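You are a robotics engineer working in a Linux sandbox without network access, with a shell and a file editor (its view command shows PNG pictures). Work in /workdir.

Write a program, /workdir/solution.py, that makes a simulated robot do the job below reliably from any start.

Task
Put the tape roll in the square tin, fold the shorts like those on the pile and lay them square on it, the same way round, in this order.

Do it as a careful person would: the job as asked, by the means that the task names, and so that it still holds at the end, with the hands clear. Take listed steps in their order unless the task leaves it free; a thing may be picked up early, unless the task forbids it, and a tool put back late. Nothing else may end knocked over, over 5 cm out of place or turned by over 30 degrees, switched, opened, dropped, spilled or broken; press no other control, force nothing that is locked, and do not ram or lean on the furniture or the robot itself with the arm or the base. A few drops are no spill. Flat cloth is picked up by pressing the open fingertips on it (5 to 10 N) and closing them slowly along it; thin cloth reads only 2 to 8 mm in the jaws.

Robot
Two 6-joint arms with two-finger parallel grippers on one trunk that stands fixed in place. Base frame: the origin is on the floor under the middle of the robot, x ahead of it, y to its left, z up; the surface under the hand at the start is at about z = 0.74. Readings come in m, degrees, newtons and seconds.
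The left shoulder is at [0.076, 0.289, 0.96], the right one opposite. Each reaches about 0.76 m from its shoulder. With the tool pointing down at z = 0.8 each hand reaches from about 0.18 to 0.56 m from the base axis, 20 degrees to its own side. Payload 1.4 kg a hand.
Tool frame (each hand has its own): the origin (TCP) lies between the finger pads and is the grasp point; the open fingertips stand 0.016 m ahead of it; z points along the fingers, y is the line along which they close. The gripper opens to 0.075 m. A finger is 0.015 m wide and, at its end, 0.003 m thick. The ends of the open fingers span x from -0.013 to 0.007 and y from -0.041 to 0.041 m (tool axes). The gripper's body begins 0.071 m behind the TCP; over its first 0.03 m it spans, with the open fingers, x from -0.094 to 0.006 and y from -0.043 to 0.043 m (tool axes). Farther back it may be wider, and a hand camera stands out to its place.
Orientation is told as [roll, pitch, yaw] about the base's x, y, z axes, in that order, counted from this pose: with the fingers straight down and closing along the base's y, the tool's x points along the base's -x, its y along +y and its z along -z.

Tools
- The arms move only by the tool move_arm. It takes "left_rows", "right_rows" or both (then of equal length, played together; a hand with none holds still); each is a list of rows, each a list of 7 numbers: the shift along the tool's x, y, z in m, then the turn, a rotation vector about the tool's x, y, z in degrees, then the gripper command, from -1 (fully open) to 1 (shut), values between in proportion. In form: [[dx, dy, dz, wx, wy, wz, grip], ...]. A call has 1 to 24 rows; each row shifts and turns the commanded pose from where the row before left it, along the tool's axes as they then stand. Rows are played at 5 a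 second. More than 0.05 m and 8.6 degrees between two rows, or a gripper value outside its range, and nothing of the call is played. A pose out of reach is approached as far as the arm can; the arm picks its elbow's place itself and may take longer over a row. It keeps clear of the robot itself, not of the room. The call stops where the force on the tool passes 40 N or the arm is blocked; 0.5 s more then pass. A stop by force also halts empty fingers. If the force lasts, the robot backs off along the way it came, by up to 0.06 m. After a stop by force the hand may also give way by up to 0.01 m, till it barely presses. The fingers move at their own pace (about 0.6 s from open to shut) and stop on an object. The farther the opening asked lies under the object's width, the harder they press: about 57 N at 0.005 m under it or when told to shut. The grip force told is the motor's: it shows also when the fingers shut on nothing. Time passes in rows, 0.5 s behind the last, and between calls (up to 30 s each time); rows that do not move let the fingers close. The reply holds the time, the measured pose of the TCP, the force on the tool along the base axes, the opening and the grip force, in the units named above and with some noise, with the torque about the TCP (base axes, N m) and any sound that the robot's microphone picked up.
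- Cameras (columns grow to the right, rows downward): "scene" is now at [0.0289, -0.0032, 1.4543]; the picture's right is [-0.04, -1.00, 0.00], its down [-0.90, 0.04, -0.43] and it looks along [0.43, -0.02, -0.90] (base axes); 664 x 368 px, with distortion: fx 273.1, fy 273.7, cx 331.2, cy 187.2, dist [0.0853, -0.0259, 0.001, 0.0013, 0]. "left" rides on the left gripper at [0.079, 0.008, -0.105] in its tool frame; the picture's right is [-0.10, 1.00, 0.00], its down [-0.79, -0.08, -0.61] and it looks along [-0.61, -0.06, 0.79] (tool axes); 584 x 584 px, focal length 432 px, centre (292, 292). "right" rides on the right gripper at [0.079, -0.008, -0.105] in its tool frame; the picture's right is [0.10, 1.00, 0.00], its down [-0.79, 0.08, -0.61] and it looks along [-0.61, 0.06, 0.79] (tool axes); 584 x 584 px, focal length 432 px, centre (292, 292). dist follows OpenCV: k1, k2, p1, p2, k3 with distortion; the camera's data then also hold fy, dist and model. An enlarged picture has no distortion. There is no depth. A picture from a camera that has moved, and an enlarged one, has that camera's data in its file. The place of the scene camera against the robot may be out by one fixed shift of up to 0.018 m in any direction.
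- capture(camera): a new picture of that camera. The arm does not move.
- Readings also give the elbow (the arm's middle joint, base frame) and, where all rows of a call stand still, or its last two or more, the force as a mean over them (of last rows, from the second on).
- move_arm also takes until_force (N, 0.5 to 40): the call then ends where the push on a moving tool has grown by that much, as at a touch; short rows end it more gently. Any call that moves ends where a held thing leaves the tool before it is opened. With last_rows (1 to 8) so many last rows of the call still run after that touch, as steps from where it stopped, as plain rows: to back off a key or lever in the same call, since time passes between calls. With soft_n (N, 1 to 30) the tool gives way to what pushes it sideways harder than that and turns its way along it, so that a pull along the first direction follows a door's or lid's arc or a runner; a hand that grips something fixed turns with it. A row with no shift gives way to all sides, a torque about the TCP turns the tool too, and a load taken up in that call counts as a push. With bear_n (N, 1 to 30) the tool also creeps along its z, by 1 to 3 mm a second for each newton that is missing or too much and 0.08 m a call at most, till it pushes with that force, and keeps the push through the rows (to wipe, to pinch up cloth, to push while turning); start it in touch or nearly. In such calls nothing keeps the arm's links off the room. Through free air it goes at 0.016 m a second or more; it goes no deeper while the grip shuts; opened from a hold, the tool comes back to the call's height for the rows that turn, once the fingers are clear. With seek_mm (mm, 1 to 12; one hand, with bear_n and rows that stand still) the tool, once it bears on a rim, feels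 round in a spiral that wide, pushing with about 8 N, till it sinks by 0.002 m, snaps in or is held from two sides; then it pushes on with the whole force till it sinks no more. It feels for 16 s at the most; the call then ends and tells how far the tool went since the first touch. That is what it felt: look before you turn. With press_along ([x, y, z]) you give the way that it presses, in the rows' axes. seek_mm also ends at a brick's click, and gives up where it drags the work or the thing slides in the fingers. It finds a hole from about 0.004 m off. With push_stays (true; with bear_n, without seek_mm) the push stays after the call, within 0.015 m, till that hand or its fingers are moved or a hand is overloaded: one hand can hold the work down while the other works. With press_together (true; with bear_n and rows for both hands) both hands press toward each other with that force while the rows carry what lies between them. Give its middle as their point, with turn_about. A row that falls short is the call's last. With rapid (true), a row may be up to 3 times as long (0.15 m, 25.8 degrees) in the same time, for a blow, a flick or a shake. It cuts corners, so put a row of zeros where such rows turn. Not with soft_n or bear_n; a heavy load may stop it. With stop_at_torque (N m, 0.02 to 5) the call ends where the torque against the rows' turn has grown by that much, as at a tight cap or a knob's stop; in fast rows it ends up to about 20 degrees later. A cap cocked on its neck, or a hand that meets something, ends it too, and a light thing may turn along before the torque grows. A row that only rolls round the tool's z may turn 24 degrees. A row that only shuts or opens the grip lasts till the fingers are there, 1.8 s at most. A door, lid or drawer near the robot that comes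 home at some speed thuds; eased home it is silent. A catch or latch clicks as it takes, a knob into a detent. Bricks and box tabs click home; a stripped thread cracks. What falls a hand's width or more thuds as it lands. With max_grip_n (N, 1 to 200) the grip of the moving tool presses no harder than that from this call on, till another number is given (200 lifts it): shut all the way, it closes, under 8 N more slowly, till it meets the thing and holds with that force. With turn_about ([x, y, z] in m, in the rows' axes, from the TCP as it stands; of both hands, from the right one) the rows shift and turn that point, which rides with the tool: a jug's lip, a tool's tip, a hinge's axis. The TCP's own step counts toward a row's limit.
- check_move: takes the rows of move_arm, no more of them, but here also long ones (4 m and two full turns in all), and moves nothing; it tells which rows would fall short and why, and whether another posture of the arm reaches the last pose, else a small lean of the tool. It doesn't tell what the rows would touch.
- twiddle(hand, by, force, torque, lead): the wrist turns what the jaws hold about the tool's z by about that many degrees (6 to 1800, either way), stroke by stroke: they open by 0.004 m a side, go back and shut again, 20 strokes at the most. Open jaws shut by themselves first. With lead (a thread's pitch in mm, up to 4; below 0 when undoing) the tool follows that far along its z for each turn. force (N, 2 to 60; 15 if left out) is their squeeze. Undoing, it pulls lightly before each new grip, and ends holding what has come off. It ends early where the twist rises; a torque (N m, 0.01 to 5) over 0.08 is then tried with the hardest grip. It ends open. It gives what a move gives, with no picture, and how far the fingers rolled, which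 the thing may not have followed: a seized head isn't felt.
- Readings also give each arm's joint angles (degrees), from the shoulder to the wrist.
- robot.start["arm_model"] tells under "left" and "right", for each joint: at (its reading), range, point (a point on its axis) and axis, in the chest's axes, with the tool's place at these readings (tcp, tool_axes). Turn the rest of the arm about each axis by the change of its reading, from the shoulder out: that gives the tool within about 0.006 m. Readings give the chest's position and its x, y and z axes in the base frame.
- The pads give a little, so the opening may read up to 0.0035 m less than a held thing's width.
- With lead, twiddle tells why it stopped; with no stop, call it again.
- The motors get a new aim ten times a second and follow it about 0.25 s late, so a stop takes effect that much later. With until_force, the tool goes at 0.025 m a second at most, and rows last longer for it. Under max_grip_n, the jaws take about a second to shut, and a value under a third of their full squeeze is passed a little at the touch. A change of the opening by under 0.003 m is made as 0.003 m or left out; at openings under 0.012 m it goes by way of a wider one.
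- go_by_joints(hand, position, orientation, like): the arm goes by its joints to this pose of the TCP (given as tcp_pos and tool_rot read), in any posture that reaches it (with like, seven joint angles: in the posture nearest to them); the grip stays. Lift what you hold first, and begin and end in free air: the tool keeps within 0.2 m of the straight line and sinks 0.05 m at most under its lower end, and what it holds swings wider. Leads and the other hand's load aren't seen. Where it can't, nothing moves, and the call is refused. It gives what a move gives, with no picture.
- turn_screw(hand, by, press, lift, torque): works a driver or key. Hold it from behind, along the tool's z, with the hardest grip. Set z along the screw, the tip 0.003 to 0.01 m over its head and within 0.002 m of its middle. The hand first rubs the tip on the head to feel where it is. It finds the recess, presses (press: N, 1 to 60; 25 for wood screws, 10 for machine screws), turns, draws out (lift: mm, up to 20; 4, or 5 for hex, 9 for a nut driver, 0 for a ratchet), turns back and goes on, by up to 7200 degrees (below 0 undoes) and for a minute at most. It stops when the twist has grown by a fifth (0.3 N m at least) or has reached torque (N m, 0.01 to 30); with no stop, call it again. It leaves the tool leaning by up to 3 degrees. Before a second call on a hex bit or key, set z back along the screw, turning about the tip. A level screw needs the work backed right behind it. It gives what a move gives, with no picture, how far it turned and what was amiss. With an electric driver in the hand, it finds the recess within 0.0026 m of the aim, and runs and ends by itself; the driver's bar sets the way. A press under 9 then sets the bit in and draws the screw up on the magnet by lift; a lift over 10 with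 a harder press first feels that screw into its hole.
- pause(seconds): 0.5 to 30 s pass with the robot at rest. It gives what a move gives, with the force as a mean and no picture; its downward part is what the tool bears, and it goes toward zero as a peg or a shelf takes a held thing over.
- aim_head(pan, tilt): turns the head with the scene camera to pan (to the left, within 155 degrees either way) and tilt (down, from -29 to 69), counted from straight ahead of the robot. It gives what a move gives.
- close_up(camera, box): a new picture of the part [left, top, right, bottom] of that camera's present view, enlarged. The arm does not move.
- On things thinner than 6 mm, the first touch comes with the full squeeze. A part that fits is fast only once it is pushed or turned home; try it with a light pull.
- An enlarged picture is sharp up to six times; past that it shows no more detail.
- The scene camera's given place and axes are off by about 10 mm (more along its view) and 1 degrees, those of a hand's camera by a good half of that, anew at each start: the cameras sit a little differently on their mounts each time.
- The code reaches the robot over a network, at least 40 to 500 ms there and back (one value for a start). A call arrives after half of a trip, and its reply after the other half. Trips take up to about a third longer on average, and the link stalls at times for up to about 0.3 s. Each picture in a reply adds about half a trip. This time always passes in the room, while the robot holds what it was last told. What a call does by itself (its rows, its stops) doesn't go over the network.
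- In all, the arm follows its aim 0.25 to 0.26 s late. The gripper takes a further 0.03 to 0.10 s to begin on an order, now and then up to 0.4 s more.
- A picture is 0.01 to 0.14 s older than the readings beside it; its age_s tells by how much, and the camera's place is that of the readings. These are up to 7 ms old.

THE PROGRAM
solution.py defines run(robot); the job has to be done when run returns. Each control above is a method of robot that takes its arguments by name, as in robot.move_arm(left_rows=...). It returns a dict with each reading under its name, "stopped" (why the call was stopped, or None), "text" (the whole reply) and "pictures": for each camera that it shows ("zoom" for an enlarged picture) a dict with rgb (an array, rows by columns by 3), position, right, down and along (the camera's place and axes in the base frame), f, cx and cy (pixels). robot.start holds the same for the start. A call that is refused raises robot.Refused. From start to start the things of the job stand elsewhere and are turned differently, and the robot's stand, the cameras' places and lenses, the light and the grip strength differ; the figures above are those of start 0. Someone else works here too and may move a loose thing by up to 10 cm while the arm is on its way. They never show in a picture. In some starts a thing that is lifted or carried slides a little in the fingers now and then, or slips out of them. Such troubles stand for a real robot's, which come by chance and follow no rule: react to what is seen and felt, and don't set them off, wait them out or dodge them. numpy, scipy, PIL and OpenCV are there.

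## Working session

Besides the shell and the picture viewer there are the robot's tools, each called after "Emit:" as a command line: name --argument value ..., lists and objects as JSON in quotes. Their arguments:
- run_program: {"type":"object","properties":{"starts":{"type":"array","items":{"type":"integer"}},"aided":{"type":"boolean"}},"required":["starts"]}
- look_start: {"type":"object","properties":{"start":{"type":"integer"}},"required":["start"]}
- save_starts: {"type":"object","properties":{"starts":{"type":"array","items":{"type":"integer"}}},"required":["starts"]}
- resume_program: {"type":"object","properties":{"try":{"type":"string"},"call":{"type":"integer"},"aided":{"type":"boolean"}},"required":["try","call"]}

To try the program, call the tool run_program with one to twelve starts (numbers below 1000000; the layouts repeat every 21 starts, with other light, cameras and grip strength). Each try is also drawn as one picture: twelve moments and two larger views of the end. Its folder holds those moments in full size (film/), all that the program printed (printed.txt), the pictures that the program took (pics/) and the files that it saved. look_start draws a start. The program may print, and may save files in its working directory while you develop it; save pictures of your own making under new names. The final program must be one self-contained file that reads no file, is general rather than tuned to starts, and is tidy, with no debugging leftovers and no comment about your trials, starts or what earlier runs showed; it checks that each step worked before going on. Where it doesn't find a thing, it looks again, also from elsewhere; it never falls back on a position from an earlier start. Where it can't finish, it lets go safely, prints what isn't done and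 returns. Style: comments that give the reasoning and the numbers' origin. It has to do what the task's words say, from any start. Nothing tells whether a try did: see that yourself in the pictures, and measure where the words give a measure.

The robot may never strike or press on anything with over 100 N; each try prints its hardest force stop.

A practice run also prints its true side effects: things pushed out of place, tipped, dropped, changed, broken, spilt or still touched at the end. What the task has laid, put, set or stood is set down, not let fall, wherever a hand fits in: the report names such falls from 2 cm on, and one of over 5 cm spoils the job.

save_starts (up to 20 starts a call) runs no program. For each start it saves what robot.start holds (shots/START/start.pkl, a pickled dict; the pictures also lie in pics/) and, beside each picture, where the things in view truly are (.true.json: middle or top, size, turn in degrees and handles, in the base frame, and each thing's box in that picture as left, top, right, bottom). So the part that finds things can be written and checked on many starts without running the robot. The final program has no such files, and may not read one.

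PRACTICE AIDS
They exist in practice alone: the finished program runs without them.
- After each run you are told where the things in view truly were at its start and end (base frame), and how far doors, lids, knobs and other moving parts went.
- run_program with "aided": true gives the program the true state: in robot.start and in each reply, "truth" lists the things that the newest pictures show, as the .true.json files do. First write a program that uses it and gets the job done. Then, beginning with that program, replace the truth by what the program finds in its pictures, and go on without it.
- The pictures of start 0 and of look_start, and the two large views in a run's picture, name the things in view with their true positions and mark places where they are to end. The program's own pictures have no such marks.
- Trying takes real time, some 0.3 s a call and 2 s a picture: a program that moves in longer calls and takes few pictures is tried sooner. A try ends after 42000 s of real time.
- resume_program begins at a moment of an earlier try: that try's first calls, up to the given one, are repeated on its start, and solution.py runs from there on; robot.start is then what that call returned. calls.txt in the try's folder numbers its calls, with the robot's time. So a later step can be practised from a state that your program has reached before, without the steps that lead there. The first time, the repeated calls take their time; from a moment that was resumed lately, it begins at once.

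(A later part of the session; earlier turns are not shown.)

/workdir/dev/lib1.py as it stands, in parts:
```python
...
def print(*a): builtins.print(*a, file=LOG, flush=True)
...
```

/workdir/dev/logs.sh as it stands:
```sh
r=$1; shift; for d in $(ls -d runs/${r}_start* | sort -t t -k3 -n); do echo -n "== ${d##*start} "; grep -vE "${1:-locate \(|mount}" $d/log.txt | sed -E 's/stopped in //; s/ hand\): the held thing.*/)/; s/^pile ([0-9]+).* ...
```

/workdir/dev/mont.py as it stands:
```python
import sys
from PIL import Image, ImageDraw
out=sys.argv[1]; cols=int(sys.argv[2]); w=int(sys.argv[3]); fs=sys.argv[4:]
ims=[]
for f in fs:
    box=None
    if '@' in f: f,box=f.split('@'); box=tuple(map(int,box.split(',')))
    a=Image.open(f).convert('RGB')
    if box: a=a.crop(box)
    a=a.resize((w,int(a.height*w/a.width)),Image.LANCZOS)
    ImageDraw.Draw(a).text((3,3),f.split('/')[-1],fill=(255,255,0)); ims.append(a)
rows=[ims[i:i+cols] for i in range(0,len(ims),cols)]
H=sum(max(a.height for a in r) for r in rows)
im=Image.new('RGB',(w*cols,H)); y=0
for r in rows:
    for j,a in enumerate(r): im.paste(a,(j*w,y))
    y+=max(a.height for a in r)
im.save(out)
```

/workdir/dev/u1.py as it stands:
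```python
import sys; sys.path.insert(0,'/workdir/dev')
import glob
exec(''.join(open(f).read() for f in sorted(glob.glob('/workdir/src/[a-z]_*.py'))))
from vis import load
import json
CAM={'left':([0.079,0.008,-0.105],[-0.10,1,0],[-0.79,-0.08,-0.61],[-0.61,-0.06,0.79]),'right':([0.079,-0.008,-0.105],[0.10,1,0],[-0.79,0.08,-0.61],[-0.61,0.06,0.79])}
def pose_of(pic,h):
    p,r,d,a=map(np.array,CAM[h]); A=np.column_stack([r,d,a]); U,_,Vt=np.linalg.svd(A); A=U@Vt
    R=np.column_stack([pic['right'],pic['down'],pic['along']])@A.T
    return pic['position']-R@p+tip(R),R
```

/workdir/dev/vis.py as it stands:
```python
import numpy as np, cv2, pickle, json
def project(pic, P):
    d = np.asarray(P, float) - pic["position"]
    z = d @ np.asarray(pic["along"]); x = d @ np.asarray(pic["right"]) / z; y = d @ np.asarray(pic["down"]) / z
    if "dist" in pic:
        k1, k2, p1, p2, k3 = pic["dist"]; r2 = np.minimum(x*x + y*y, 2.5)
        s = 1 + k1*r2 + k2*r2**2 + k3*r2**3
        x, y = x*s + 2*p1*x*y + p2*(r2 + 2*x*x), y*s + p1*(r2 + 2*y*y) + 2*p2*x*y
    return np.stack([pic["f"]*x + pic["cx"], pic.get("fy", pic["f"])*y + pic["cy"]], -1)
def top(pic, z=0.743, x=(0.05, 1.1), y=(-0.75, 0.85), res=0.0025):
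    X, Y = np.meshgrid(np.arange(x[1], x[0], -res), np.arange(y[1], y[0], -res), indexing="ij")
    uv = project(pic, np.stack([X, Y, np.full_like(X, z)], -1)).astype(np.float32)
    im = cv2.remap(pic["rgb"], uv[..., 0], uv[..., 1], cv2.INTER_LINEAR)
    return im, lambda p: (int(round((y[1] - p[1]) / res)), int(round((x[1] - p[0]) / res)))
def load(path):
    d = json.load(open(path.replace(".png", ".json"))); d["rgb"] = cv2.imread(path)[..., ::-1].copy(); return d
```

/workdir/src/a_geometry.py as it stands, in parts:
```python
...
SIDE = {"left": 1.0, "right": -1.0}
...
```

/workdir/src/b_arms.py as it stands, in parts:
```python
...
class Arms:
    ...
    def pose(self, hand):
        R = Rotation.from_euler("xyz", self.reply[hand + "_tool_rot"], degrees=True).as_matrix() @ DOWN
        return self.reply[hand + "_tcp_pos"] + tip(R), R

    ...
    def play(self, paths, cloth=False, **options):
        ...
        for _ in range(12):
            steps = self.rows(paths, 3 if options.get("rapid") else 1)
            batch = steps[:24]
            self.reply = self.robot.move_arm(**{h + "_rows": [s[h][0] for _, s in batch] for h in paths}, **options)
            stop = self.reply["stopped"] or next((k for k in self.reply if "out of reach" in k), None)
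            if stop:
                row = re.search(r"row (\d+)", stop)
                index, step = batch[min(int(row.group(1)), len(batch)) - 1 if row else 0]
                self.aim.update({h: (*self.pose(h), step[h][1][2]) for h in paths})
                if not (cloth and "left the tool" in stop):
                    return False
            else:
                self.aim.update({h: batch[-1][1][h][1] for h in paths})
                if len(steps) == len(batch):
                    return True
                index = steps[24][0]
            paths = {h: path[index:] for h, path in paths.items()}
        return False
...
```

```bash
cd /workdir && bash dev/logs.sh 021 "locate \(|mount|pick|place|lag" | head -90; ls runs/021_start110 runs/021_start110/film; cat dev/piles.py
```

```text
== 105 L0|variant 0 0 0.04| sight l(-2,-11,-3)(-0,-0,-1)| sight l(11,5,-5)(1,-1,-0)| pinch l w=2.4 d=(-0,-9,1)
folded HL(0.8,-31.9,1.9) HR(0.2,-31.9,0.2) WR(48.0,-19.6,0.5) WL(47.1,-18.0,1.1) N(47.3,-0.4,2.0) top 0.773 0.51 w (751,751)| sight l(1,-11,18)(-3,-1,-1) r(-1,-19,-15)(-0,3,-0)| sight l(9,9,-1)(-2,1,-0) r(4,-10,-7)(-2,1,-1)| stop 115.5 row 4 (left)| pinch l w=8.4 d=(3,-3,1) r w=7.6 d=(-2,6,-2)| lifted (84,76)| hang (76,70)
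landed 0.090 HL(12.4,-27.6,3.4) HR(16.2,-31.1,3.2) WR(28.6,-19.6,1.3) WL(27.7,-19.9,4.7) N(28.1,-1.1,3.5) top 0.838 0.26 w (73,67)
mid HL(12.4,-27.6,3.4) HR(16.2,-31.1,3.2) WR(28.8,-19.6,1.7) WL(27.5,-19.5,5.2) N(28.0,-0.9,3.8) top 0.825 0.29 w (76,67)
end HL(12.3,-27.6,3.4) HR(16.5,-31.1,3.5) WR(27.7,-19.6,3.3) WL(24.9,-19.2,5.2) N(25.1,-0.3,4.6) top 0.81 0.32 w (745,745)|
== 106 L1|variant -0.04 0 0.028| sight l(11,3,-3)(1,-1,-0)| sight l(20,-11,4)(0,-2,-1)| pinch l w=4.6 d=(-3,-10,3)
folded HL(0.6,-31.6,2.1) HR(0.2,-31.9,0.2) WR(48.1,-19.6,0.4) WL(47.2,-18.7,1.4) N(47.5,-0.6,2.1) top 0.773 0.51 w (747,747)| sight l(8,-1,-13)(2,0,-0) r(-2,-8,3)(-2,-3,1)| sight l(18,7,-1)(-2,3,-1) r(17,11,3)(3,-2,0)| stop 107.5 row 2 (left)| stop 110.8 row 7 (right)| pinch l w=7.9 d=(1,-2,1) r w=8.5 d=(-3,4,1)| lifted (70,81)| hang (56,65)
landed 0.180 HL(25.3,-29.5,0.1) HR(29.5,-33.1,0.2) WR(38.2,-22.3,0.3) WL(36.5,-22.2,2.1) N(35.8,-3.3,0.9) top 0.833 0.24 w (55,65)
slid HL(25.3,-29.5,0.1) HR(29.1,-32.8,0.3) WR(37.6,-22.3,0.4) WL(35.9,-21.6,2.3) N(36.3,-3.0,0.9) top 0.824 0.27 w (55,65)
mid HL(19.6,-31.3,1.8) HR(21.4,-31.8,3.5) WR(29.0,-20.8,2.0) WL(27.0,-20.2,5.2) N(27.8,-1.6,4.8) top 0.822 0.3 w (55,65)
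end HL(17.1,-31.5,2.5) HR(18.4,-31.6,4.1) WR(26.1,-20.4,3.5) WL(23.9,-19.8,5.3) N(24.3,-1.1,4.7) top 0.807 0.31 w (750,747)|
== 107 L2|variant 0 0.04 0.04| sight l(-15,-22,-3)(-1,0,-3)| sight l(-9,16,4)(3,-0,-3)| pinch l w=2.2 d=(-2,-5,9)
folded HL(0.2,-31.9,2.0) HR(0.2,-31.8,0.2) WR(47.9,-19.4,0.5) WL(47.2,-18.3,1.1) N(47.4,-0.5,2.0) top 0.771 0.5 w (747,749)| sight l(-9,-25,-7)(-0,-1,-1) r(-5,-27,-10)(-2,2,0)| locate None| sight l(4,8,-3)(-0,0,-4) r(-8,-9,0)(-1,0,-0)| stop 151.9 row 7 (right)| pinch l w=7.7 d=(9,-6,0) r w=6.7 d=(-0,3,-3)| lifted (34,43)| hang (34,41)
landed 0.210 HL(27.4,-26.6,0.1) HR(30.8,-29.4,0.1) WR(41.0,-19.9,-3.3) WL(40.8,-21.2,-0.8) N(43.0,-2.4,1.9) top 0.836 0.26 w (34,41)
slid HL(27.5,-26.5,0.1) HR(30.3,-29.2,0.1) WR(41.1,-20.1,-2.2) WL(40.3,-20.5,1.5) N(43.3,-1.6,1.7) top 0.829 0.28 w (34,41)
mid HL(18.8,-30.1,2.3) HR(20.7,-30.5,2.5) WR(30.9,-19.6,0.2) WL(29.2,-20.0,2.5) N(30.2,-1.6,4.7) top 0.826 0.3 w (34,41)| PLAY failed 176.6 None [(left hand out of reach, approached as far as the arm can, "row 1 (row 1: the arm cant take that pose from this posture; short by 0.0 m and 5.0 degrees)")]
end HL(15.9,-30.1,3.3) HR(17.4,-30.4,3.8) WR(28.1,-19.4,2.8) WL(25.7,-19.7,4.6) N(26.2,-0.9,5.5) top 0.809 0.32 w (751,745)|
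== 108 L3|variant 0 0 0.028| sight l(-9,10,-4)(1,0,-1)| sight l(-15,13,-5)(1,1,-1)| pinch l w=4.5 d=(-1,-8,1)
folded HL(1.4,-32.4,1.7) HR(0.2,-31.8,0.2) WR(48.0,-19.7,0.4) WL(47.8,-17.9,1.4) N(47.5,-0.2,1.7) top 0.772 0.51 w (749,749)| sight l(-8,10,-5)(3,-0,0) r(-13,-2,-2)(0,-0,1)| sight l(-9,28,-3)(-0,1,-0) r(-12,20,-1)(2,-2,-1)| stop 138.7 row 2 (left)| pinch l w=8.6 d=(-2,-4,-1) r w=8.3 d=(-4,4,1)| lifted (54,74)| hang (54,64)
landed 0.170 HL(21.3,-27.4,1.2) HR(27.2,-28.8,0.1) WR(35.6,-18.8,0.1) WL(35.7,-19.1,1.5) N(34.8,-0.2,0.9) top 0.834 0.23 w (51,64)
mid HL(19.5,-30.2,2.0) HR(22.8,-29.7,2.7) WR(30.2,-19.3,0.3) WL(29.0,-19.0,4.7) N(29.3,-1.1,5.3) top 0.821 0.31 w (51,64)
end HL(16.6,-31.1,2.4) HR(19.5,-30.4,3.5) WR(27.9,-20.0,3.4) WL(25.5,-19.7,5.5) N(26.0,-1.3,5.4) top 0.802 0.32 w (749,749)|
== 110 L5|variant 0 0.04 0.028| sight l(-5,-3,-5)(-0,0,1)| sight l(-12,-6,3)(0,0,2)| pinch l w=3.1 d=(2,1,7)
folded HL(-0.6,-30.6,1.9) HR(0.3,-31.8,0.2) WR(47.8,-19.4,0.5) WL(46.5,-19.1,1.6) N(47.3,-0.8,2.2) top 0.772 0.51 w (749,749)| sight l(-9,-1,-3)(1,-0,3) r(-1,-9,-4)(1,2,2)| sight l(-11,9,-3)(-0,2,0) r(-6,-11,2)(2,1,-1)| stop 93.5 row 6 (right)| pinch l w=8.2 d=(-3,-4,-0) r w=8.6 d=(-2,3,-1)| lifted (70,70)| hang (66,66)
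landed 0.210 HL(29.4,-28.1,0.1) HR(31.4,-29.9,0.3) WR(40.3,-19.0,0.3) WL(39.8,-20.2,1.5) N(38.2,-1.1,1.0) top 0.837 0.23 w (66,66)
slid HL(28.8,-27.9,0.1) HR(30.4,-29.5,1.0) WR(39.9,-19.0,0.4) WL(38.8,-19.7,1.8) N(38.8,-0.8,0.7) top 0.828 0.26 w (66,66)
mid HL(19.6,-29.2,1.7) HR(20.9,-30.5,2.2) WR(29.6,-19.4,0.8) WL(27.8,-20.1,3.4) N(28.9,-1.5,4.2) top 0.823 0.3 w (62,66)
end HL(16.0,-29.1,2.0) HR(17.7,-30.3,2.8) WR(26.6,-19.2,2.1) WL(24.6,-19.9,4.6) N(25.2,-0.8,5.5) top 0.809 0.31 w (749,745)|
== 113 L8|variant 0 0.04 0.04| sight l(-7,-9,-3)(1,1,-5)| sight l(-3,-8,0)(-1,1,-5)| pinch l w=2.5 d=(5,2,6)
folded HL(-0.7,-30.6,2.2) HR(0.3,-31.8,0.2) WR(47.7,-19.5,0.5) WL(46.5,-20.0,1.5) N(47.3,-1.3,2.4) top 0.771 0.51 w (750,747)| sight l(-2,-13,-12)(7,-1,-0) r(-2,-23,12)(1,-2,0)| sight l(-9,2,-5)(1,-1,-4) r(-3,-12,0)(2,1,-1)| stop 111.7 row 4 (right)| pinch l w=8.3 d=(-6,-7,-2) r w=8.0 d=(0,5,-1)| lifted (70,70)| hang (65,65)
landed 0.180 HL(19.2,-21.7,3.3) HR(24.7,-25.8,0.1) WR(35.5,-18.4,0.3) WL(34.0,-20.7,0.8) N(36.7,-1.4,1.7) top 0.841 0.23 w (65,60)
slid HL(19.2,-21.7,3.3) HR(24.8,-25.5,0.2) WR(35.5,-18.4,0.3) WL(33.9,-20.7,0.9) N(36.8,-1.4,1.5) top 0.831 0.25 w (65,60)
mid HL(15.9,-23.1,3.3) HR(22.3,-27.5,2.1) WR(30.5,-19.0,0.6) WL(28.1,-21.2,4.1) N(30.9,-2.7,4.9) top 0.817 0.3 w (63,60)
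end HL(12.5,-23.9,3.3) HR(19.0,-28.3,3.4) WR(27.4,-19.5,3.7) WL(24.3,-21.7,4.4) N(26.8,-2.8,6.1) top 0.806 0.31 w (747,745)|
== 114 L9|variant 0 0 0.028| sight l(5,-30,-4)(-2,-0,-2)| sight l(-4,10,-1)(1,0,-2)| pinch l w=8.0 d=(3,6,1)
folded HL(1.5,-33.1,1.6) HR(0.1,-31.8,0.2) WR(48.0,-19.6,0.4) WL(48.0,-18.3,1.3) N(47.6,-0.4,1.8) top 0.771 0.51 w (750,750)| sight l(-1,-30,4)(-2,-2,-1) r(0,-51,-2)(-2,-2,-3)| sight l(5,-4,-3)(-0,-1,0) r(11,-9,-2)(1,-1,-1)| pinch l w=7.2 d=(6,-5,2) r w=7.2 d=(3,5,2)| lifted (70,68)| hang (67,63)
landed 0.210 HL(28.3,-25.8,0.1) HR(34.1,-30.3,0.2) WR(42.9,-22.3,0.2) WL(42.3,-22.3,1.6) N(44.7,-3.5,1.7) top 0.826 0.27 w (65,63)
mid HL(19.6,-30.2,1.4) HR(22.8,-30.3,1.8) WR(29.8,-22.1,0.3) WL(29.4,-22.1,1.8) N(32.0,-3.8,2.6) top 0.816 0.3 w (65,63)
end HL(16.4,-31.3,2.4) HR(19.3,-31.2,3.4) WR(26.9,-22.7,2.2) WL(26.1,-22.7,4.2) N(28.4,-4.0,5.3) top 0.8 0.32 w (750,750)|
== 117 L12|variant 0 0 0.04| sight l(2,-7,-4)(0,-0,-1)| sight l(-3,3,-6)(0,0,-1)| stop 60.2 row 7 (left)| pinch l w=6.9 d=(2,-5,1)
folded HL(0.9,-33.0,1.4) HR(0.1,-31.8,0.2) WR(48.0,-19.6,0.5) WL(46.8,-17.2,1.3) N(47.2,-0.9,2.8) top 0.783 0.5 w (750,748)| sight l(5,-15,19)(1,-3,2) r(-7,-6,6)(0,-2,1)| sight l(8,10,2)(-0,2,-1) r(-7,10,2)(1,-2,-4)| stop 98.5 row 2 (left)| stop 100.8 row 5 (left)| stop 103.0 row 5 (right)| pinch l w=4.9 d=(4,-2,-1) r w=6.2 d=(-2,1,0)| stop 119.0 row 3 (left)| stop 121.0 row 4 (left)| pinch l w=5.7 d=(3,-1,-1)| lifted (57,55)| hang (57,55)
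landed 0.065 HL(11.7,-23.4,3.3) HR(12.8,-26.0,3.4) WR(25.7,-19.3,3.5) WL(25.0,-20.1,4.7) N(23.4,-0.7,4.3) top 0.893 0.21 w (57,53)
mid HL(11.7,-23.4,3.3) HR(12.8,-25.9,3.4) WR(25.5,-19.3,3.5) WL(24.9,-20.0,4.7) N(23.4,-0.6,4.2) top 0.863 0.22 w (57,53)
end HL(11.6,-23.3,3.4) HR(13.1,-25.8,3.4) WR(25.3,-19.4,3.6) WL(24.1,-19.8,5.0) N(23.3,-0.6,4.4) top 0.838 0.26 w (748,748)|
== 118 L13|variant -0.04 0 0.028| sight l(6,-29,-2)(-1,0,2)| sight l(7,-14,-3)(-1,-0,3)| pinch l w=7.3 d=(0,10,2)| stop 87.9 row 4 (left)
folded HL(-0.0,31.8,0.5) HR(0.1,-31.7,0.5) WR(48.1,-19.7,0.5) WL(47.8,19.8,1.0) N(47.9,0.2,0.2) top 0.757 1.0 w (745,745)| sight l(6,-29,-4)(-1,0,2)| sight l(9,-11,-5)(-1,-0,2)| pinch l w=2.1 d=(-2,1,2)
folded HL(0.0,-32.2,1.9) HR(0.2,-31.9,0.2) WR(47.8,-19.2,0.4) WL(46.9,-19.1,1.2) N(47.3,-0.8,2.3) top 0.77 0.51 w (745,745)| sight l(7,-18,-5)(-2,-0,0) r(10,-47,6)(1,-5,-6)| sight l(15,-4,2)(-2,1,1) r(26,20,8)(3,-2,-1)| pinch l w=8.8 d=(5,-3,3) r w=5.9 d=(14,6,10)| lifted (77,21)| hang (80,21)
landed 0.205 HL(27.2,-29.0,0.1) HR(19.4,-18.6,3.4) WR(31.0,-6.0,0.3) WL(38.0,-24.9,0.7) N(39.7,-6.2,2.0) top 0.838 0.24 w (77,21)
slid HL(26.4,-28.6,0.1) HR(19.4,-18.6,3.4) WR(31.0,-6.0,0.2) WL(36.1,-23.9,1.0) N(39.6,-5.5,2.5) top 0.818 0.26 w (77,21)
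mid HL(22.9,-28.1,0.2) HR(18.9,-18.6,3.3) WR(30.0,-9.4,0.1) WL(28.9,-18.5,5.1) N(27.9,0.5,4.5) top 0.818 0.32 w (77,21)
end HL(21.0,-28.3,1.3) HR(18.9,-18.6,3.3) WR(28.7,-8.8,1.6) WL(25.5,-18.4,6.1) N(24.3,0.7,4.6) top 0.807 0.33 w (749,749)|
== 120 L15|variant 0 0 0.028| sight l(7,-15,-5)(-1,-0,-1)| sight l(13,-14,-1)(-1,-1,-1)| pinch l w=4.0 d=(-4,-10,1)
folded HL(0.8,-32.3,1.7) HR(0.1,-31.8,0.2) WR(48.0,-19.5,0.4) WL(47.5,-18.7,1.4) N(47.5,-0.6,2.1) top 0.771 0.51 w (749,746)| sight l(13,-18,-12)(2,0,-1) r(7,-42,-6)(-0,1,-3)| sight l(14,-3,-6)(-1,3,-1) r(11,-13,-4)(-1,0,-4)| stop 99.8 row 2 (right)| stop 101.9 row 4 (left)| pinch l w=7.3 d=(3,-5,1) r w=8.6 d=(3,5,-2)| lifted (66,79)| hang (56,69)
landed 0.135 HL(22.3,-26.1,0.6) HR(25.8,-27.7,0.1) WR(34.3,-17.1,0.2) WL(33.3,-16.7,1.3) N(33.4,0.0,2.8) top 0.829 0.25 w (56,53)
mid HL(19.9,-28.5,3.1) HR(22.0,-29.1,3.5) WR(30.1,-18.2,1.9) WL(28.3,-17.8,4.6) N(28.9,-1.2,6.8) top 0.819 0.3 w (56,53)
end HL(16.6,-29.6,3.3) HR(18.7,-30.2,3.7) WR(27.2,-19.5,3.6) WL(25.0,-19.1,5.0) N(25.8,-1.9,6.6) top 0.816 0.32 w (749,746)|
== 121 L16|variant -0.04 0 0.04| sight l(-7,-2,-4)(0,1,3)| sight l(1,28,-2)(2,1,2)| pinch l w=2.4 d=(-0,-8,0)
folded HL(2.0,-32.1,1.7) HR(0.2,-31.8,0.3) WR(48.0,-19.7,0.5) WL(48.2,-17.1,1.1) N(47.7,0.1,0.9) top 0.768 0.51 w (750,750)| sight l(-6,8,-1)(-2,1,-1) r(-7,-2,-9)(1,4,-1)| sight l(-0,25,2)(-3,1,2) r(-2,13,-4)(-2,0,-2)| stop 100.6 row 2 (left)| stop 102.4 row 3 (left)| pinch l w=6.6 d=(1,-1,3) r w=6.6 d=(-0,6,-1)| lifted (57,42)| hang (57,42)
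landed 0.175 HL(22.6,-32.0,0.1) HR(27.5,-34.5,0.1) WR(37.2,-25.5,0.2) WL(37.4,-24.0,1.8) N(38.1,-6.0,0.4) top 0.836 0.26 w (54,42)
slid HL(22.1,-30.9,0.1) HR(26.6,-33.8,0.2) WR(36.6,-25.3,0.4) WL(36.8,-23.0,2.0) N(38.5,-6.0,0.2) top 0.828 0.28 w (54,42)
mid HL(19.3,-31.4,2.0) HR(22.3,-32.1,1.7) WR(30.2,-21.5,0.3) WL(30.1,-19.2,2.9) N(30.3,-2.2,3.3) top 0.817 0.31 w (54,42)
end HL(15.7,-31.4,2.4) HR(18.7,-32.1,3.8) WR(27.1,-21.2,3.4) WL(26.2,-18.7,5.0) N(26.4,-1.4,4.0) top 0.803 0.33 w (750,750)|
== 124 L19|variant -0.04 0 0.028| sight l(10,-16,-3)(-1,-0,1)| sight l(7,8,5)(2,-1,0)| pinch l w=6.4 d=(1,4,5)
folded HL(-0.6,-32.5,1.6) HR(0.1,-31.8,0.1) WR(48.0,-19.4,0.4) WL(46.4,-20.4,0.9) N(47.2,-2.0,2.8) top 0.771 0.51 w (746,750)| sight l(11,-16,23)(-4,-4,3) r(23,-14,12)(-4,-4,0)| sight l(14,9,-6)(2,0,0) r(13,4,-2)(-1,-4,1)| stop 114.1 row 2 (left)| stop 117.3 row 7 (left)| pinch l w=6.2 d=(6,-4,-2) r w=4.2 d=(-6,7,-1)| pinch r w=7.2 d=(-9,-1,-5)| lifted (61,66)| hang (43,66)
landed 0.110 HL(18.3,-31.3,1.7) HR(19.4,-32.8,0.1) WR(29.3,-25.1,0.1) WL(27.4,-27.6,0.6) N(31.7,-8.4,1.3) top 0.833 0.25 w (43,64)
slid HL(17.5,-31.7,2.3) HR(18.0,-33.2,1.1) WR(29.1,-24.9,0.1) WL(26.7,-26.8,1.3) N(31.9,-8.3,1.9) top 0.831 0.27 w (43,64)
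mid HL(17.0,-31.7,2.3) HR(17.3,-33.3,1.5) WR(28.6,-22.1,1.6) WL(25.9,-24.0,4.2) N(28.9,-5.3,5.7) top 0.821 0.3 w (42,64)
end HL(14.6,-31.0,3.0) HR(14.8,-32.6,3.2) WR(26.0,-19.8,3.6) WL(23.0,-21.9,4.3) N(25.1,-2.8,5.9) top 0.801 0.32 w (750,746)|
runs/021_start110:
calls.txt
film
film.png
log.txt
pics
printed.txt
solution.py

runs/021_start110/film:
00_0s.png
01_6s.png
02_21s.png
03_32s.png
04_42s.png
05_53s.png
06_71s.png
07_72s.png
08_88s.png
09_101s.png
10_118s.png
11_124s.png
"""piles.py run idx cols res [kind] : top-down views in the pile's frame from the idx-th zooms, with the pile's first outline"""
exec(open('/workdir/dev/u1.py').read())
run=sys.argv[1]; idx=[int(i) for i in sys.argv[2].split(',')]; cols=int(sys.argv[3]); res=float(sys.argv[4]) if len(sys.argv)>4 else 0.0016; kind=sys.argv[5] if len(sys.argv)>5 else 'zoom'
ds=sorted(glob.glob(f'runs/{run}_start*'),key=lambda d:int(d.split('start')[1])); ims=[]
for i in idx:
  for d in ds:
    zs=sorted(glob.glob(d+f'/pics/*{kind}.png'))
    if len(zs)<abs(i): continue
    first=load(sorted(glob.glob(d+'/pics/*scene.png'))[1]); f=pile_frame(min(cloths(first,*PILED),key=lambda c:c.area))
    B,A=np.meshgrid(np.arange(0.06,-0.38,-res),np.arange(0.35,-0.06,-res)); W=f.point(0,0,0.772)+A[...,None]*f.u+B[...,None]*f.v
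    top=lambda pic: cv2.remap(pic['rgb'],np.float32(project(pic,W)),None,cv2.INTER_CUBIC)
    im=top(load(zs[i])); m=blue(im)>0; im=np.clip(255*(im/255.)**1.0*170/np.median(im[...,2][m]),0,255).astype(np.uint8)
    c=max(cv2.findContours(blue(top(first)),cv2.RETR_EXTERNAL,cv2.CHAIN_APPROX_NONE)[0],key=cv2.contourArea)
    for x,y in c[::3,0]: im[y,x]=(255,0,0)
    cv2.line(im,(5,25),(5+int(0.025/res),25),(255,0,0),2)
    cv2.putText(im,d.split('start')[1],(3,14),0,0.5,(255,0,0),2); ims.append(im)
while len(ims)%cols: ims.append(np.zeros_like(ims[0]))
cv2.imwrite('m0.png',np.vstack([np.hstack(ims[i:i+cols]) for i in range(0,len(ims),cols)])[...,::-1])
```

View /workdir/start0/pics/000_scene.png

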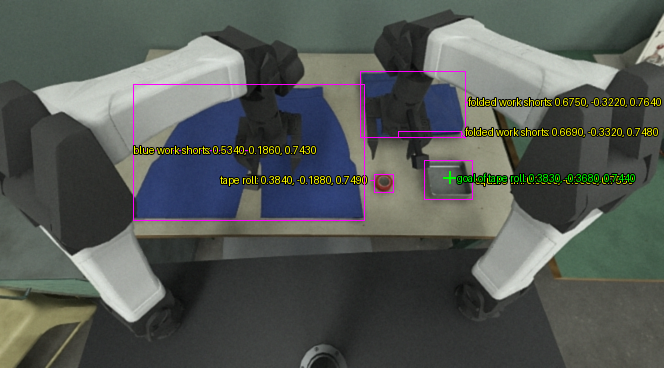

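```bash
cd /workdir && python dev/piles.py 021 -1 4 0.0013 && cat dev/u1.py dev/r3.py && cat shots/0/pics/000_scene.true.json | python -c "
import json,sys
for t in json.load(sys.stdin)['things']: print(t)"
```

```text
import sys; sys.path.insert(0,'/workdir/dev')
import glob
exec(''.join(open(f).read() for f in sorted(glob.glob('/workdir/src/[a-z]_*.py'))))
from vis import load
import json
CAM={'left':([0.079,0.008,-0.105],[-0.10,1,0],[-0.79,-0.08,-0.61],[-0.61,-0.06,0.79]),'right':([0.079,-0.008,-0.105],[0.10,1,0],[-0.79,0.08,-0.61],[-0.61,0.06,0.79])}
def pose_of(pic,h):
    p,r,d,a=map(np.array,CAM[h]); A=np.column_stack([r,d,a]); U,_,Vt=np.linalg.svd(A); A=U@Vt
    R=np.column_stack([pic['right'],pic['down'],pic['along']])@A.T
    return pic['position']-R@p+tip(R),R
exec(open('/workdir/dev/u1.py').read())
for d in sorted(glob.glob(f'runs/{sys.argv[1]}_start*'),key=lambda d:int(d.split('start')[1])):
    first=load(sorted(glob.glob(d+'/pics/*scene.png'))[1]); f=pile_frame(min(cloths(first,*PILED),key=lambda c:c.area))
    def prof(pic,z):
        view=TopView(pic,TABLE+z); c=max(cv2.findContours(blue(view.rgb)*np.uint8(f.cloth.field<0.08)*np.uint8(f.coordinates(view.place(np.dstack(np.indices(view.seen.shape)[::-1])))[1]<0.04),cv2.RETR_EXTERNAL,cv2.CHAIN_APPROX_NONE)[0],key=cv2.contourArea)
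        u,v=f.coordinates(view.place(c[:,0])); top=[u[abs(v-x)<0.01].max() for x in (-0.07,-0.12,-0.16)]; t=np.median(top)
        return top,[(v[abs(u-t+b)<0.005].max(),v[abs(u-t+b)<0.005].min()) for b in (0.015,0.04)]
    F=lambda x:np.round(np.array(x).ravel()*100,1)
    a=prof(first,0.028); b=prof(load(sorted(glob.glob(d+'/pics/*zoom.png'))[-2]),0.035)
    l=[l for l in open(d+'/log.txt') if l.startswith('mid')][-1]
    print(d[-3:],'pile',F(a[0]),F(a[1][0]),'mid',F(b[0]),F(b[1]),re.search(r'WR.*\) top',l)[0][:-4],round(f.heading-float(open(d+'/log.txt').readline().split()[-1]),1))
{'name': 'tape roll', 'centre': [0.384, -0.188, 0.749], 'size': [0.05, 0.05, 0.019], 'yaw': -75.0, 'tilt': 0, 'foot_top_z': [0.74, 0.759], 'box': [374, 174, 393, 192]}
{'name': 'tin', 'top': [0.383, -0.368, 0.744], 'size': [0.104, 0.104], 'yaw': -93.0}
{'name': 'blue work shorts', 'centre': [0.534, 0.186, 0.743], 'corners': [[0.784, 0.368, 0.751], [0.312, 0.514, 0.747], [0.281, -0.119, 0.746], [0.765, -0.025, 0.747]], 'top_z': 0.758, 'own_corners': [[0.312, 0.514, 0.747], [0.281, -0.119, 0.746], [0.765, -0.025, 0.747], [0.784, 0.368, 0.751]], 'lies_open': 1.0, 'neck': [0.776, 0.174, 0.742], 'box': [133, 84, 364, 220]}
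{'name': 'square tin', 'centre': [0.383, -0.368, 0.755], 'size': [0.11, 0.11, 0.03], 'yaw': -93.0, 'tilt': 0, 'foot_top_z': [0.74, 0.77], 'box': [424, 160, 472, 199]}
{'name': 'folded work shorts', 'centre': [0.675, -0.322, 0.764], 'size': [0.317, 0.278, 0.016], 'yaw': -88.0, 'tilt': 0, 'foot_top_z': [0.756, 0.772], 'box': [360, 71, 465, 137]}
{'name': 'folded work shorts', 'centre': [0.669, -0.332, 0.748], 'size': [0.317, 0.278, 0.016], 'yaw': -90.0, 'tilt': 0, 'foot_top_z': [0.737, 0.758], 'box': [398, 131, 461, 137]}
```

View /workdir/m0.png

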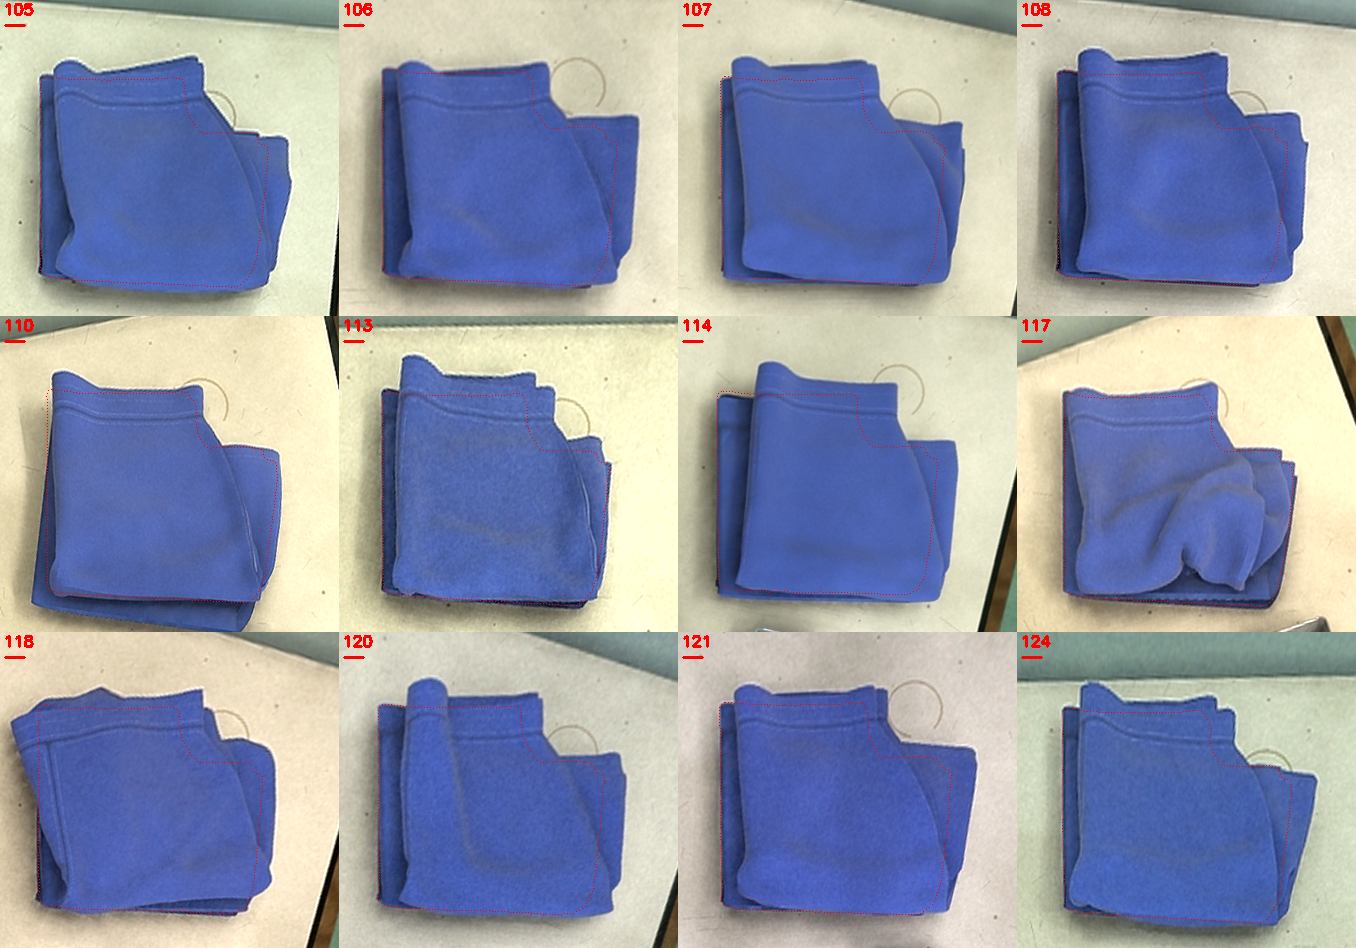

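```bash
cd /workdir && for d in runs/02[01]_start* runs/019_start*; do echo -n "${d##*/} L$(head -1 $d/log.txt | cut -d' ' -f2): "; grep "pinch" $d/log.txt | grep " r w=" | sed -E 's/ +/ /g; s/ pinch//' | tr '\n' '|'; echo; done
```

```text
020_start84 L0.19046865956823802: 
021_start105 L0:  l w=8.4 d=(3,-3,1) r=[-1 0 0] F=[ 1 1 17] r w=7.6 d=(-2,6,-2) r=[2 0 0] F=[-2 -2 23]|
021_start106 L1:  l w=7.9 d=(1,-2,1) r=[-1 0 0] F=[ 0 0 18] r w=8.5 d=(-3,4,1) r=[2 0 0] F=[-2 0 24]|
021_start107 L2:  l w=7.7 d=(9,-6,0) r=[-2 -2 0] F=[ 1 -1 17] r w=6.7 d=(-0,3,-3) r=[1 0 0] F=[ 0 -1 22]|
021_start108 L3:  l w=8.6 d=(-2,-4,-1) r=[-1 1 0] F=[-2 1 18] r w=8.3 d=(-4,4,1) r=[1 1 0] F=[-1 -2 26]|
021_start110 L5:  l w=8.2 d=(-3,-4,-0) r=[-1 1 0] F=[ 2 1 20] r w=8.6 d=(-2,3,-1) r=[1 1 0] F=[-2 -1 23]|
021_start113 L8:  l w=8.3 d=(-6,-7,-2) r=[-2 1 0] F=[-3 1 20] r w=8.0 d=(0,5,-1) r=[2 0 0] F=[ 0 0 22]|
021_start114 L9:  l w=7.2 d=(6,-5,2) r=[-2 -1 0] F=[-1 0 18] r w=7.2 d=(3,5,2) r=[2 0 0] F=[ 0 -2 24]|
021_start117 L12:  l w=4.9 d=(4,-2,-1) r=[-1 -1 0] F=[ 2 0 15] r w=6.2 d=(-2,1,0) r=[1 1 0] F=[-3 -2 24]|
021_start118 L13:  l w=8.8 d=(5,-3,3) r=[-1 -1 0] F=[ 1 0 17] r w=5.9 d=(14,6,10) r=[ 2 -4 1] F=[ 2 0 20]|
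021_start120 L15:  l w=7.3 d=(3,-5,1) r=[-1 -1 0] F=[-1 1 18] r w=8.6 d=(3,5,-2) r=[ 2 -1 0] F=[-1 -2 26]|
021_start121 L16:  l w=6.6 d=(1,-1,3) r=[-1 0 0] F=[-1 0 18] r w=6.6 d=(-0,6,-1) r=[2 0 0] F=[-2 -2 24]|
021_start124 L19:  l w=6.2 d=(6,-4,-2) r=[-2 -1 0] F=[ 0 0 18] r w=4.2 d=(-6,7,-1) r=[2 1 0] F=[ 0 0 24]| r w=7.2 d=(-9,-1,-5) r=[1 2 0] F=[-2 -3 28]|
019_start102 L18:  l w=8.4 d=(5,-4,4) r=[-1 -1 0] F=[ 0 1 20] r w=6.5 d=(-11,1,-0) r=[1 2 0] F=[-2 -2 24]|
019_start84 L0:  l w=7.8 d=(5,-4,2) r=[-1 -1 0] F=[ 0 0 15] r w=8.0 d=(0,3,-3) r=[2 0 0] F=[-2 -3 20]|
019_start88 L4:  l w=4.5 d=(-20,-1,-1) r=[-1 4 1] F=[-4 1 18] r w=8.0 d=(-1,2,-3) r=[2 1 0] F=[-2 -3 25]|
019_start90 L6:  l w=3.4 d=(-16,-0,-3) r=[-1 3 0] F=[-1 1 17] r w=7.5 d=(2,3,1) r=[2 0 0] F=[-1 0 24]|
019_start91 L7:  l w=7.6 d=(3,-3,-1) r=[-1 -1 0] F=[ 0 1 16] r w=7.6 d=(4,4,-1) r=[ 2 -2 0] F=[ 2 -2 24]|
019_start93 L9: 
019_start96 L12:  l w=5.2 d=(-0,-4,-1) r=[-1 0 0] F=[-2 -1 17] r w=5.8 d=(0,1,-1) r=[1 0 0] F=[-2 -2 25]|
019_start97 L13:  l w=8.7 d=(-3,-4,3) r=[-1 1 0] F=[-1 -1 19] r w=3.6 d=(18,9,8) r=[ 2 -4 0] F=[ 2 -1 26]| r w=4.9 d=(13,4,3) r=[ 1 -2 0] F=[ 4 -1 28]| r w=2.0 d=(15,4,0) r=[ 1 -3 0] F=[ 3 -1 28]|
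```

```bash
cd /workdir && for d in runs/02[01]_start* runs/019_start* runs/018_start*; do echo -n "${d##*/} L$(head -1 $d/log.txt | cut -d' ' -f2): "; grep -B30 -m1 "^folded" $d/log.txt | grep -E "pinch|stop|folded" | sed -E 's/ +/ /g; s/ pinch//; s/ WR.*//; s/stopped in //; s/ hand\): the held thing.*/)/' | tr '\n' '|'; echo; done
```

```text
020_start84 L0.19046865956823802: 
021_start105 L0:  l w=2.4 d=(-0,-9,1) r=[-2 0 0] F=[ 1 -1 13]|folded HL(0.8,-31.9,1.9) HR(0.2,-31.9,0.2)|
021_start106 L1:  l w=4.6 d=(-3,-10,3) r=[-2 1 0] F=[ 0 -1 8]|folded HL(0.6,-31.6,2.1) HR(0.2,-31.9,0.2)|
021_start107 L2:  l w=2.2 d=(-2,-5,9) r=[-1 1 0] F=[ 0 -1 11]|folded HL(0.2,-31.9,2.0) HR(0.2,-31.8,0.2)|
021_start108 L3:  l w=4.5 d=(-1,-8,1) r=[-2 0 1] F=[ 0 -1 14]|folded HL(1.4,-32.4,1.7) HR(0.2,-31.8,0.2)|
021_start110 L5:  l w=3.1 d=(2,1,7) r=[0 0 0] F=[ 0 1 12]|folded HL(-0.6,-30.6,1.9) HR(0.3,-31.8,0.2)|
021_start113 L8:  l w=2.5 d=(5,2,6) r=[ 0 -1 0] F=[ 1 -1 14]|folded HL(-0.7,-30.6,2.2) HR(0.3,-31.8,0.2)|
021_start114 L9:  l w=8.0 d=(3,6,1) r=[ 1 -1 0] F=[ 1 2 10]|folded HL(1.5,-33.1,1.6) HR(0.1,-31.8,0.2)|
021_start117 L12:  stop 60.2 row 7 (left)| l w=6.9 d=(2,-5,1) r=[-1 -1 1] F=[ 2 -1 15]|folded HL(0.9,-33.0,1.4) HR(0.1,-31.8,0.2)|
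021_start118 L13:  l w=7.3 d=(0,10,2) r=[2 0 0] F=[ 0 1 14]| stop 87.9 row 4 (left)|folded HL(-0.0,31.8,0.5) HR(0.1,-31.7,0.5)|
021_start120 L15:  l w=4.0 d=(-4,-10,1) r=[-2 1 0] F=[ 1 -1 9]|folded HL(0.8,-32.3,1.7) HR(0.1,-31.8,0.2)|
021_start121 L16:  l w=2.4 d=(-0,-8,0) r=[-2 0 0] F=[ 2 -1 11]|folded HL(2.0,-32.1,1.7) HR(0.2,-31.8,0.3)|
021_start124 L19:  l w=6.4 d=(1,4,5) r=[1 0 0] F=[0 0 9]|folded HL(-0.6,-32.5,1.6) HR(0.1,-31.8,0.1)|
019_start102 L18:  l w=2.2 d=(-4,-2,-0) r=[0 2 0] F=[1 1 8]|folded HL(1.0,-32.8,1.6) HR(0.2,-31.8,0.2)|
019_start84 L0:  l w=3.9 d=(-1,-10,1) r=[-2 0 0] F=[ 3 0 12]|folded HL(1.6,-32.3,1.6) HR(0.2,-31.8,0.2)|
019_start88 L4:  l w=2.5 d=(0,-9,3) r=[-1 0 0] F=[ 0 -1 10]|folded HL(1.0,-30.3,2.9) HR(0.1,-31.8,0.3)|
019_start90 L6:  l w=3.6 d=(0,-9,2) r=[-2 0 0] F=[ 2 0 12]|folded HL(1.3,-31.2,1.9) HR(0.1,-31.8,0.2)|
019_start91 L7:  l w=7.2 d=(2,7,3) r=[ 2 -1 0] F=[ 1 0 10]|folded HL(-0.2,-33.0,2.2) HR(0.2,-31.8,0.1)|
019_start93 L9: 
019_start96 L12:  l w=3.2 d=(1,-10,2) r=[-2 0 0] F=[ 0 -2 10]|folded HL(1.8,-32.2,1.6) HR(0.1,-31.8,0.2)|
019_start97 L13:  l w=2.4 d=(-2,-1,2) r=[0 1 0] F=[-1 0 12]|folded HL(1.3,-31.5,1.8) HR(0.2,-31.9,0.2)|
018_start63 L0: variant {'close': 'rows', 'open': 0.05, 'F1': 12, 'tilt': 2, 'inset': 0.008, 'short': 0.015, 'F': 22, 'together': True, 'flap': 0.283, 'stop': -0.008}| l w=8.0 d=(-2,-8,1) r=[-2 1 0] F=[-2 -1 11]|folded HL(2.9,-30.9,2.6) HR(0.1,-31.8,0.3)|
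018_start66 L3: variant {'close': 'rows', 'open': 0.05, 'F1': 12, 'tilt': 6, 'inset': 0.016, 'short': 0.015, 'F': 22, 'together': True, 'flap': 0.283, 'stop': -0.008}| stop 30.7 row 4 (left)| l w=6.2 d=(5,7,3) r=[ 1 -1 0] F=[ 1 0 13]|folded HL(1.4,-30.7,2.3) HR(0.2,-31.8,0.2)|
018_start67 L4: variant {'close': 'one', 'open': 0.05, 'F1': 8, 'tilt': 2, 'inset': 0.008, 'short': 0.015, 'F': 22, 'together': True, 'flap': 0.283, 'stop': -0.008}| l w=2.4 d=(-1,-9,3) r=[-1 0 0] F=[-1 -2 8]| l w=2.4 d=(-0,-13,2) r=[-2 0 0] F=[ 1 -2 11]| l w=2.4 d=(-2,-16,2) r=[-3 1 0] F=[ 2 0 16]|folded HL(1.9,-32.1,2.8) HR(0.1,-31.8,0.2)|
018_start69 L6: variant {'close': 'one', 'open': 0.05, 'F1': 12, 'tilt': 2, 'inset': 0.016, 'short': 0.015, 'F': 22, 'together': True, 'flap': 0.283, 'stop': -0.008}| l w=6.5 d=(1,-10,2) r=[-2 0 0] F=[ 1 -2 13]|folded HL(1.0,-33.6,1.5) HR(0.1,-31.8,0.2)|
018_start70 L7: variant {'close': 'one', 'open': 0.05, 'F1': 8, 'tilt': 6, 'inset': 0.016, 'short': 0.015, 'F': 22, 'together': True, 'flap': 0.283, 'stop': -0.008}| l w=0.0 d=(1,8,3) r=[2 0 0] F=[0 2 8]| l w=1.9 d=(4,7,3) r=[ 2 -1 0] F=[ 1 0 10]| l w=2.5 d=(0,6,2) r=[2 0 0] F=[-2 0 12]|folded HL(2.0,-31.4,2.4) HR(0.2,-31.8,0.2)|
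018_start72 L9: variant {'close': 'rows', 'open': 0.05, 'F1': 12, 'tilt': 6, 'inset': 0.008, 'short': 0.015, 'F': 22, 'together': True, 'flap': 0.283, 'stop': -0.008}| l w=1.2 d=(2,10,-0) r=[2 0 0] F=[ 0 2 12]| l w=0.0 d=(2,10,-1) r=[3 0 0] F=[ 1 3 13]| l w=8.7 d=(2,12,-0) r=[3 0 0] F=[ 1 1 15]|folded HL(0.9,-33.7,1.5) HR(0.2,-31.8,0.2)|
018_start75 L12: variant {'close': 'one', 'open': 0.05, 'F1': 12, 'tilt': 2, 'inset': 0.008, 'short': 0.015, 'F': 22, 'together': True, 'flap': 0.283, 'stop': -0.008}| l w=2.3 d=(4,-3,2) r=[-1 -1 0] F=[ 3 0 12]| l w=2.5 d=(0,-11,1) r=[-2 0 0] F=[ 1 0 15]| l w=2.5 d=(0,-10,1) r=[-2 0 0] F=[ 0 -1 16]|folded HL(2.5,-33.0,2.3) HR(0.1,-31.8,0.2)|
018_start82 L19: variant {'close': 'rows', 'open': 0.05, 'F1': 8, 'tilt': 6, 'inset': 0.016, 'short': 0.015, 'F': 22, 'together': True, 'flap': 0.283, 'stop': -0.008}| l w=5.7 d=(1,10,3) r=[2 0 0] F=[1 1 8]|folded HL(0.7,-30.9,1.4) HR(0.1,-31.8,0.2)|
```

```bash
cd /workdir && mkdir -p old && cp -r src old/src_021 && python - <<'EOF'
import re
p='src/b_arms.py'; s=open(p).read()
s=s.replace('''                self.aim.update({h: (*self.pose(h), step[h][1][2]) for h in paths})
''','''                self.aim.update({h: step[h][1] for h in paths})
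                # After a stop the rows count from where the arms are, also those of an arm that stood still.
                self.aim.update({h: (*self.pose(h), self.aim[h][2]) for h in (SIDE if self.reply["stopped"] else paths)})
''')
open(p,'w').write(s)
EOF
grep -n "reach" runs/021_start107/calls.txt | head; tail -12 runs/021_start117/calls.txt | cut -c1-200; ls runs/021_start117/pics | tail -12
```

```text
80 132.2 s move_arm
81 133.3 s pause
82 134.8 s move_arm
83 135.0 s capture
84 135.2 s close_up
85 137.1 s move_arm
86 137.2 s close_up
87 140.1 s move_arm
88 141.2 s move_arm
89 142.8 s move_arm
90 146.1 s move_arm
91 146.2 s close_up
074_left.json
074_left.png
075_right.json
075_right.png
101_scene.json
101_scene.png
102_zoom.json
102_zoom.png
104_zoom.json
104_zoom.png
110_zoom.json
110_zoom.png
```

```bash
cd /workdir && python dev/mont.py m0.png 4 380 $(for s in 105 106 107 108 110 113 114 117 118 120 121 124; do ls runs/021_start$s/pics/*zoom.png | tail -2 | head -1; done)
```

```text
(no output)
```

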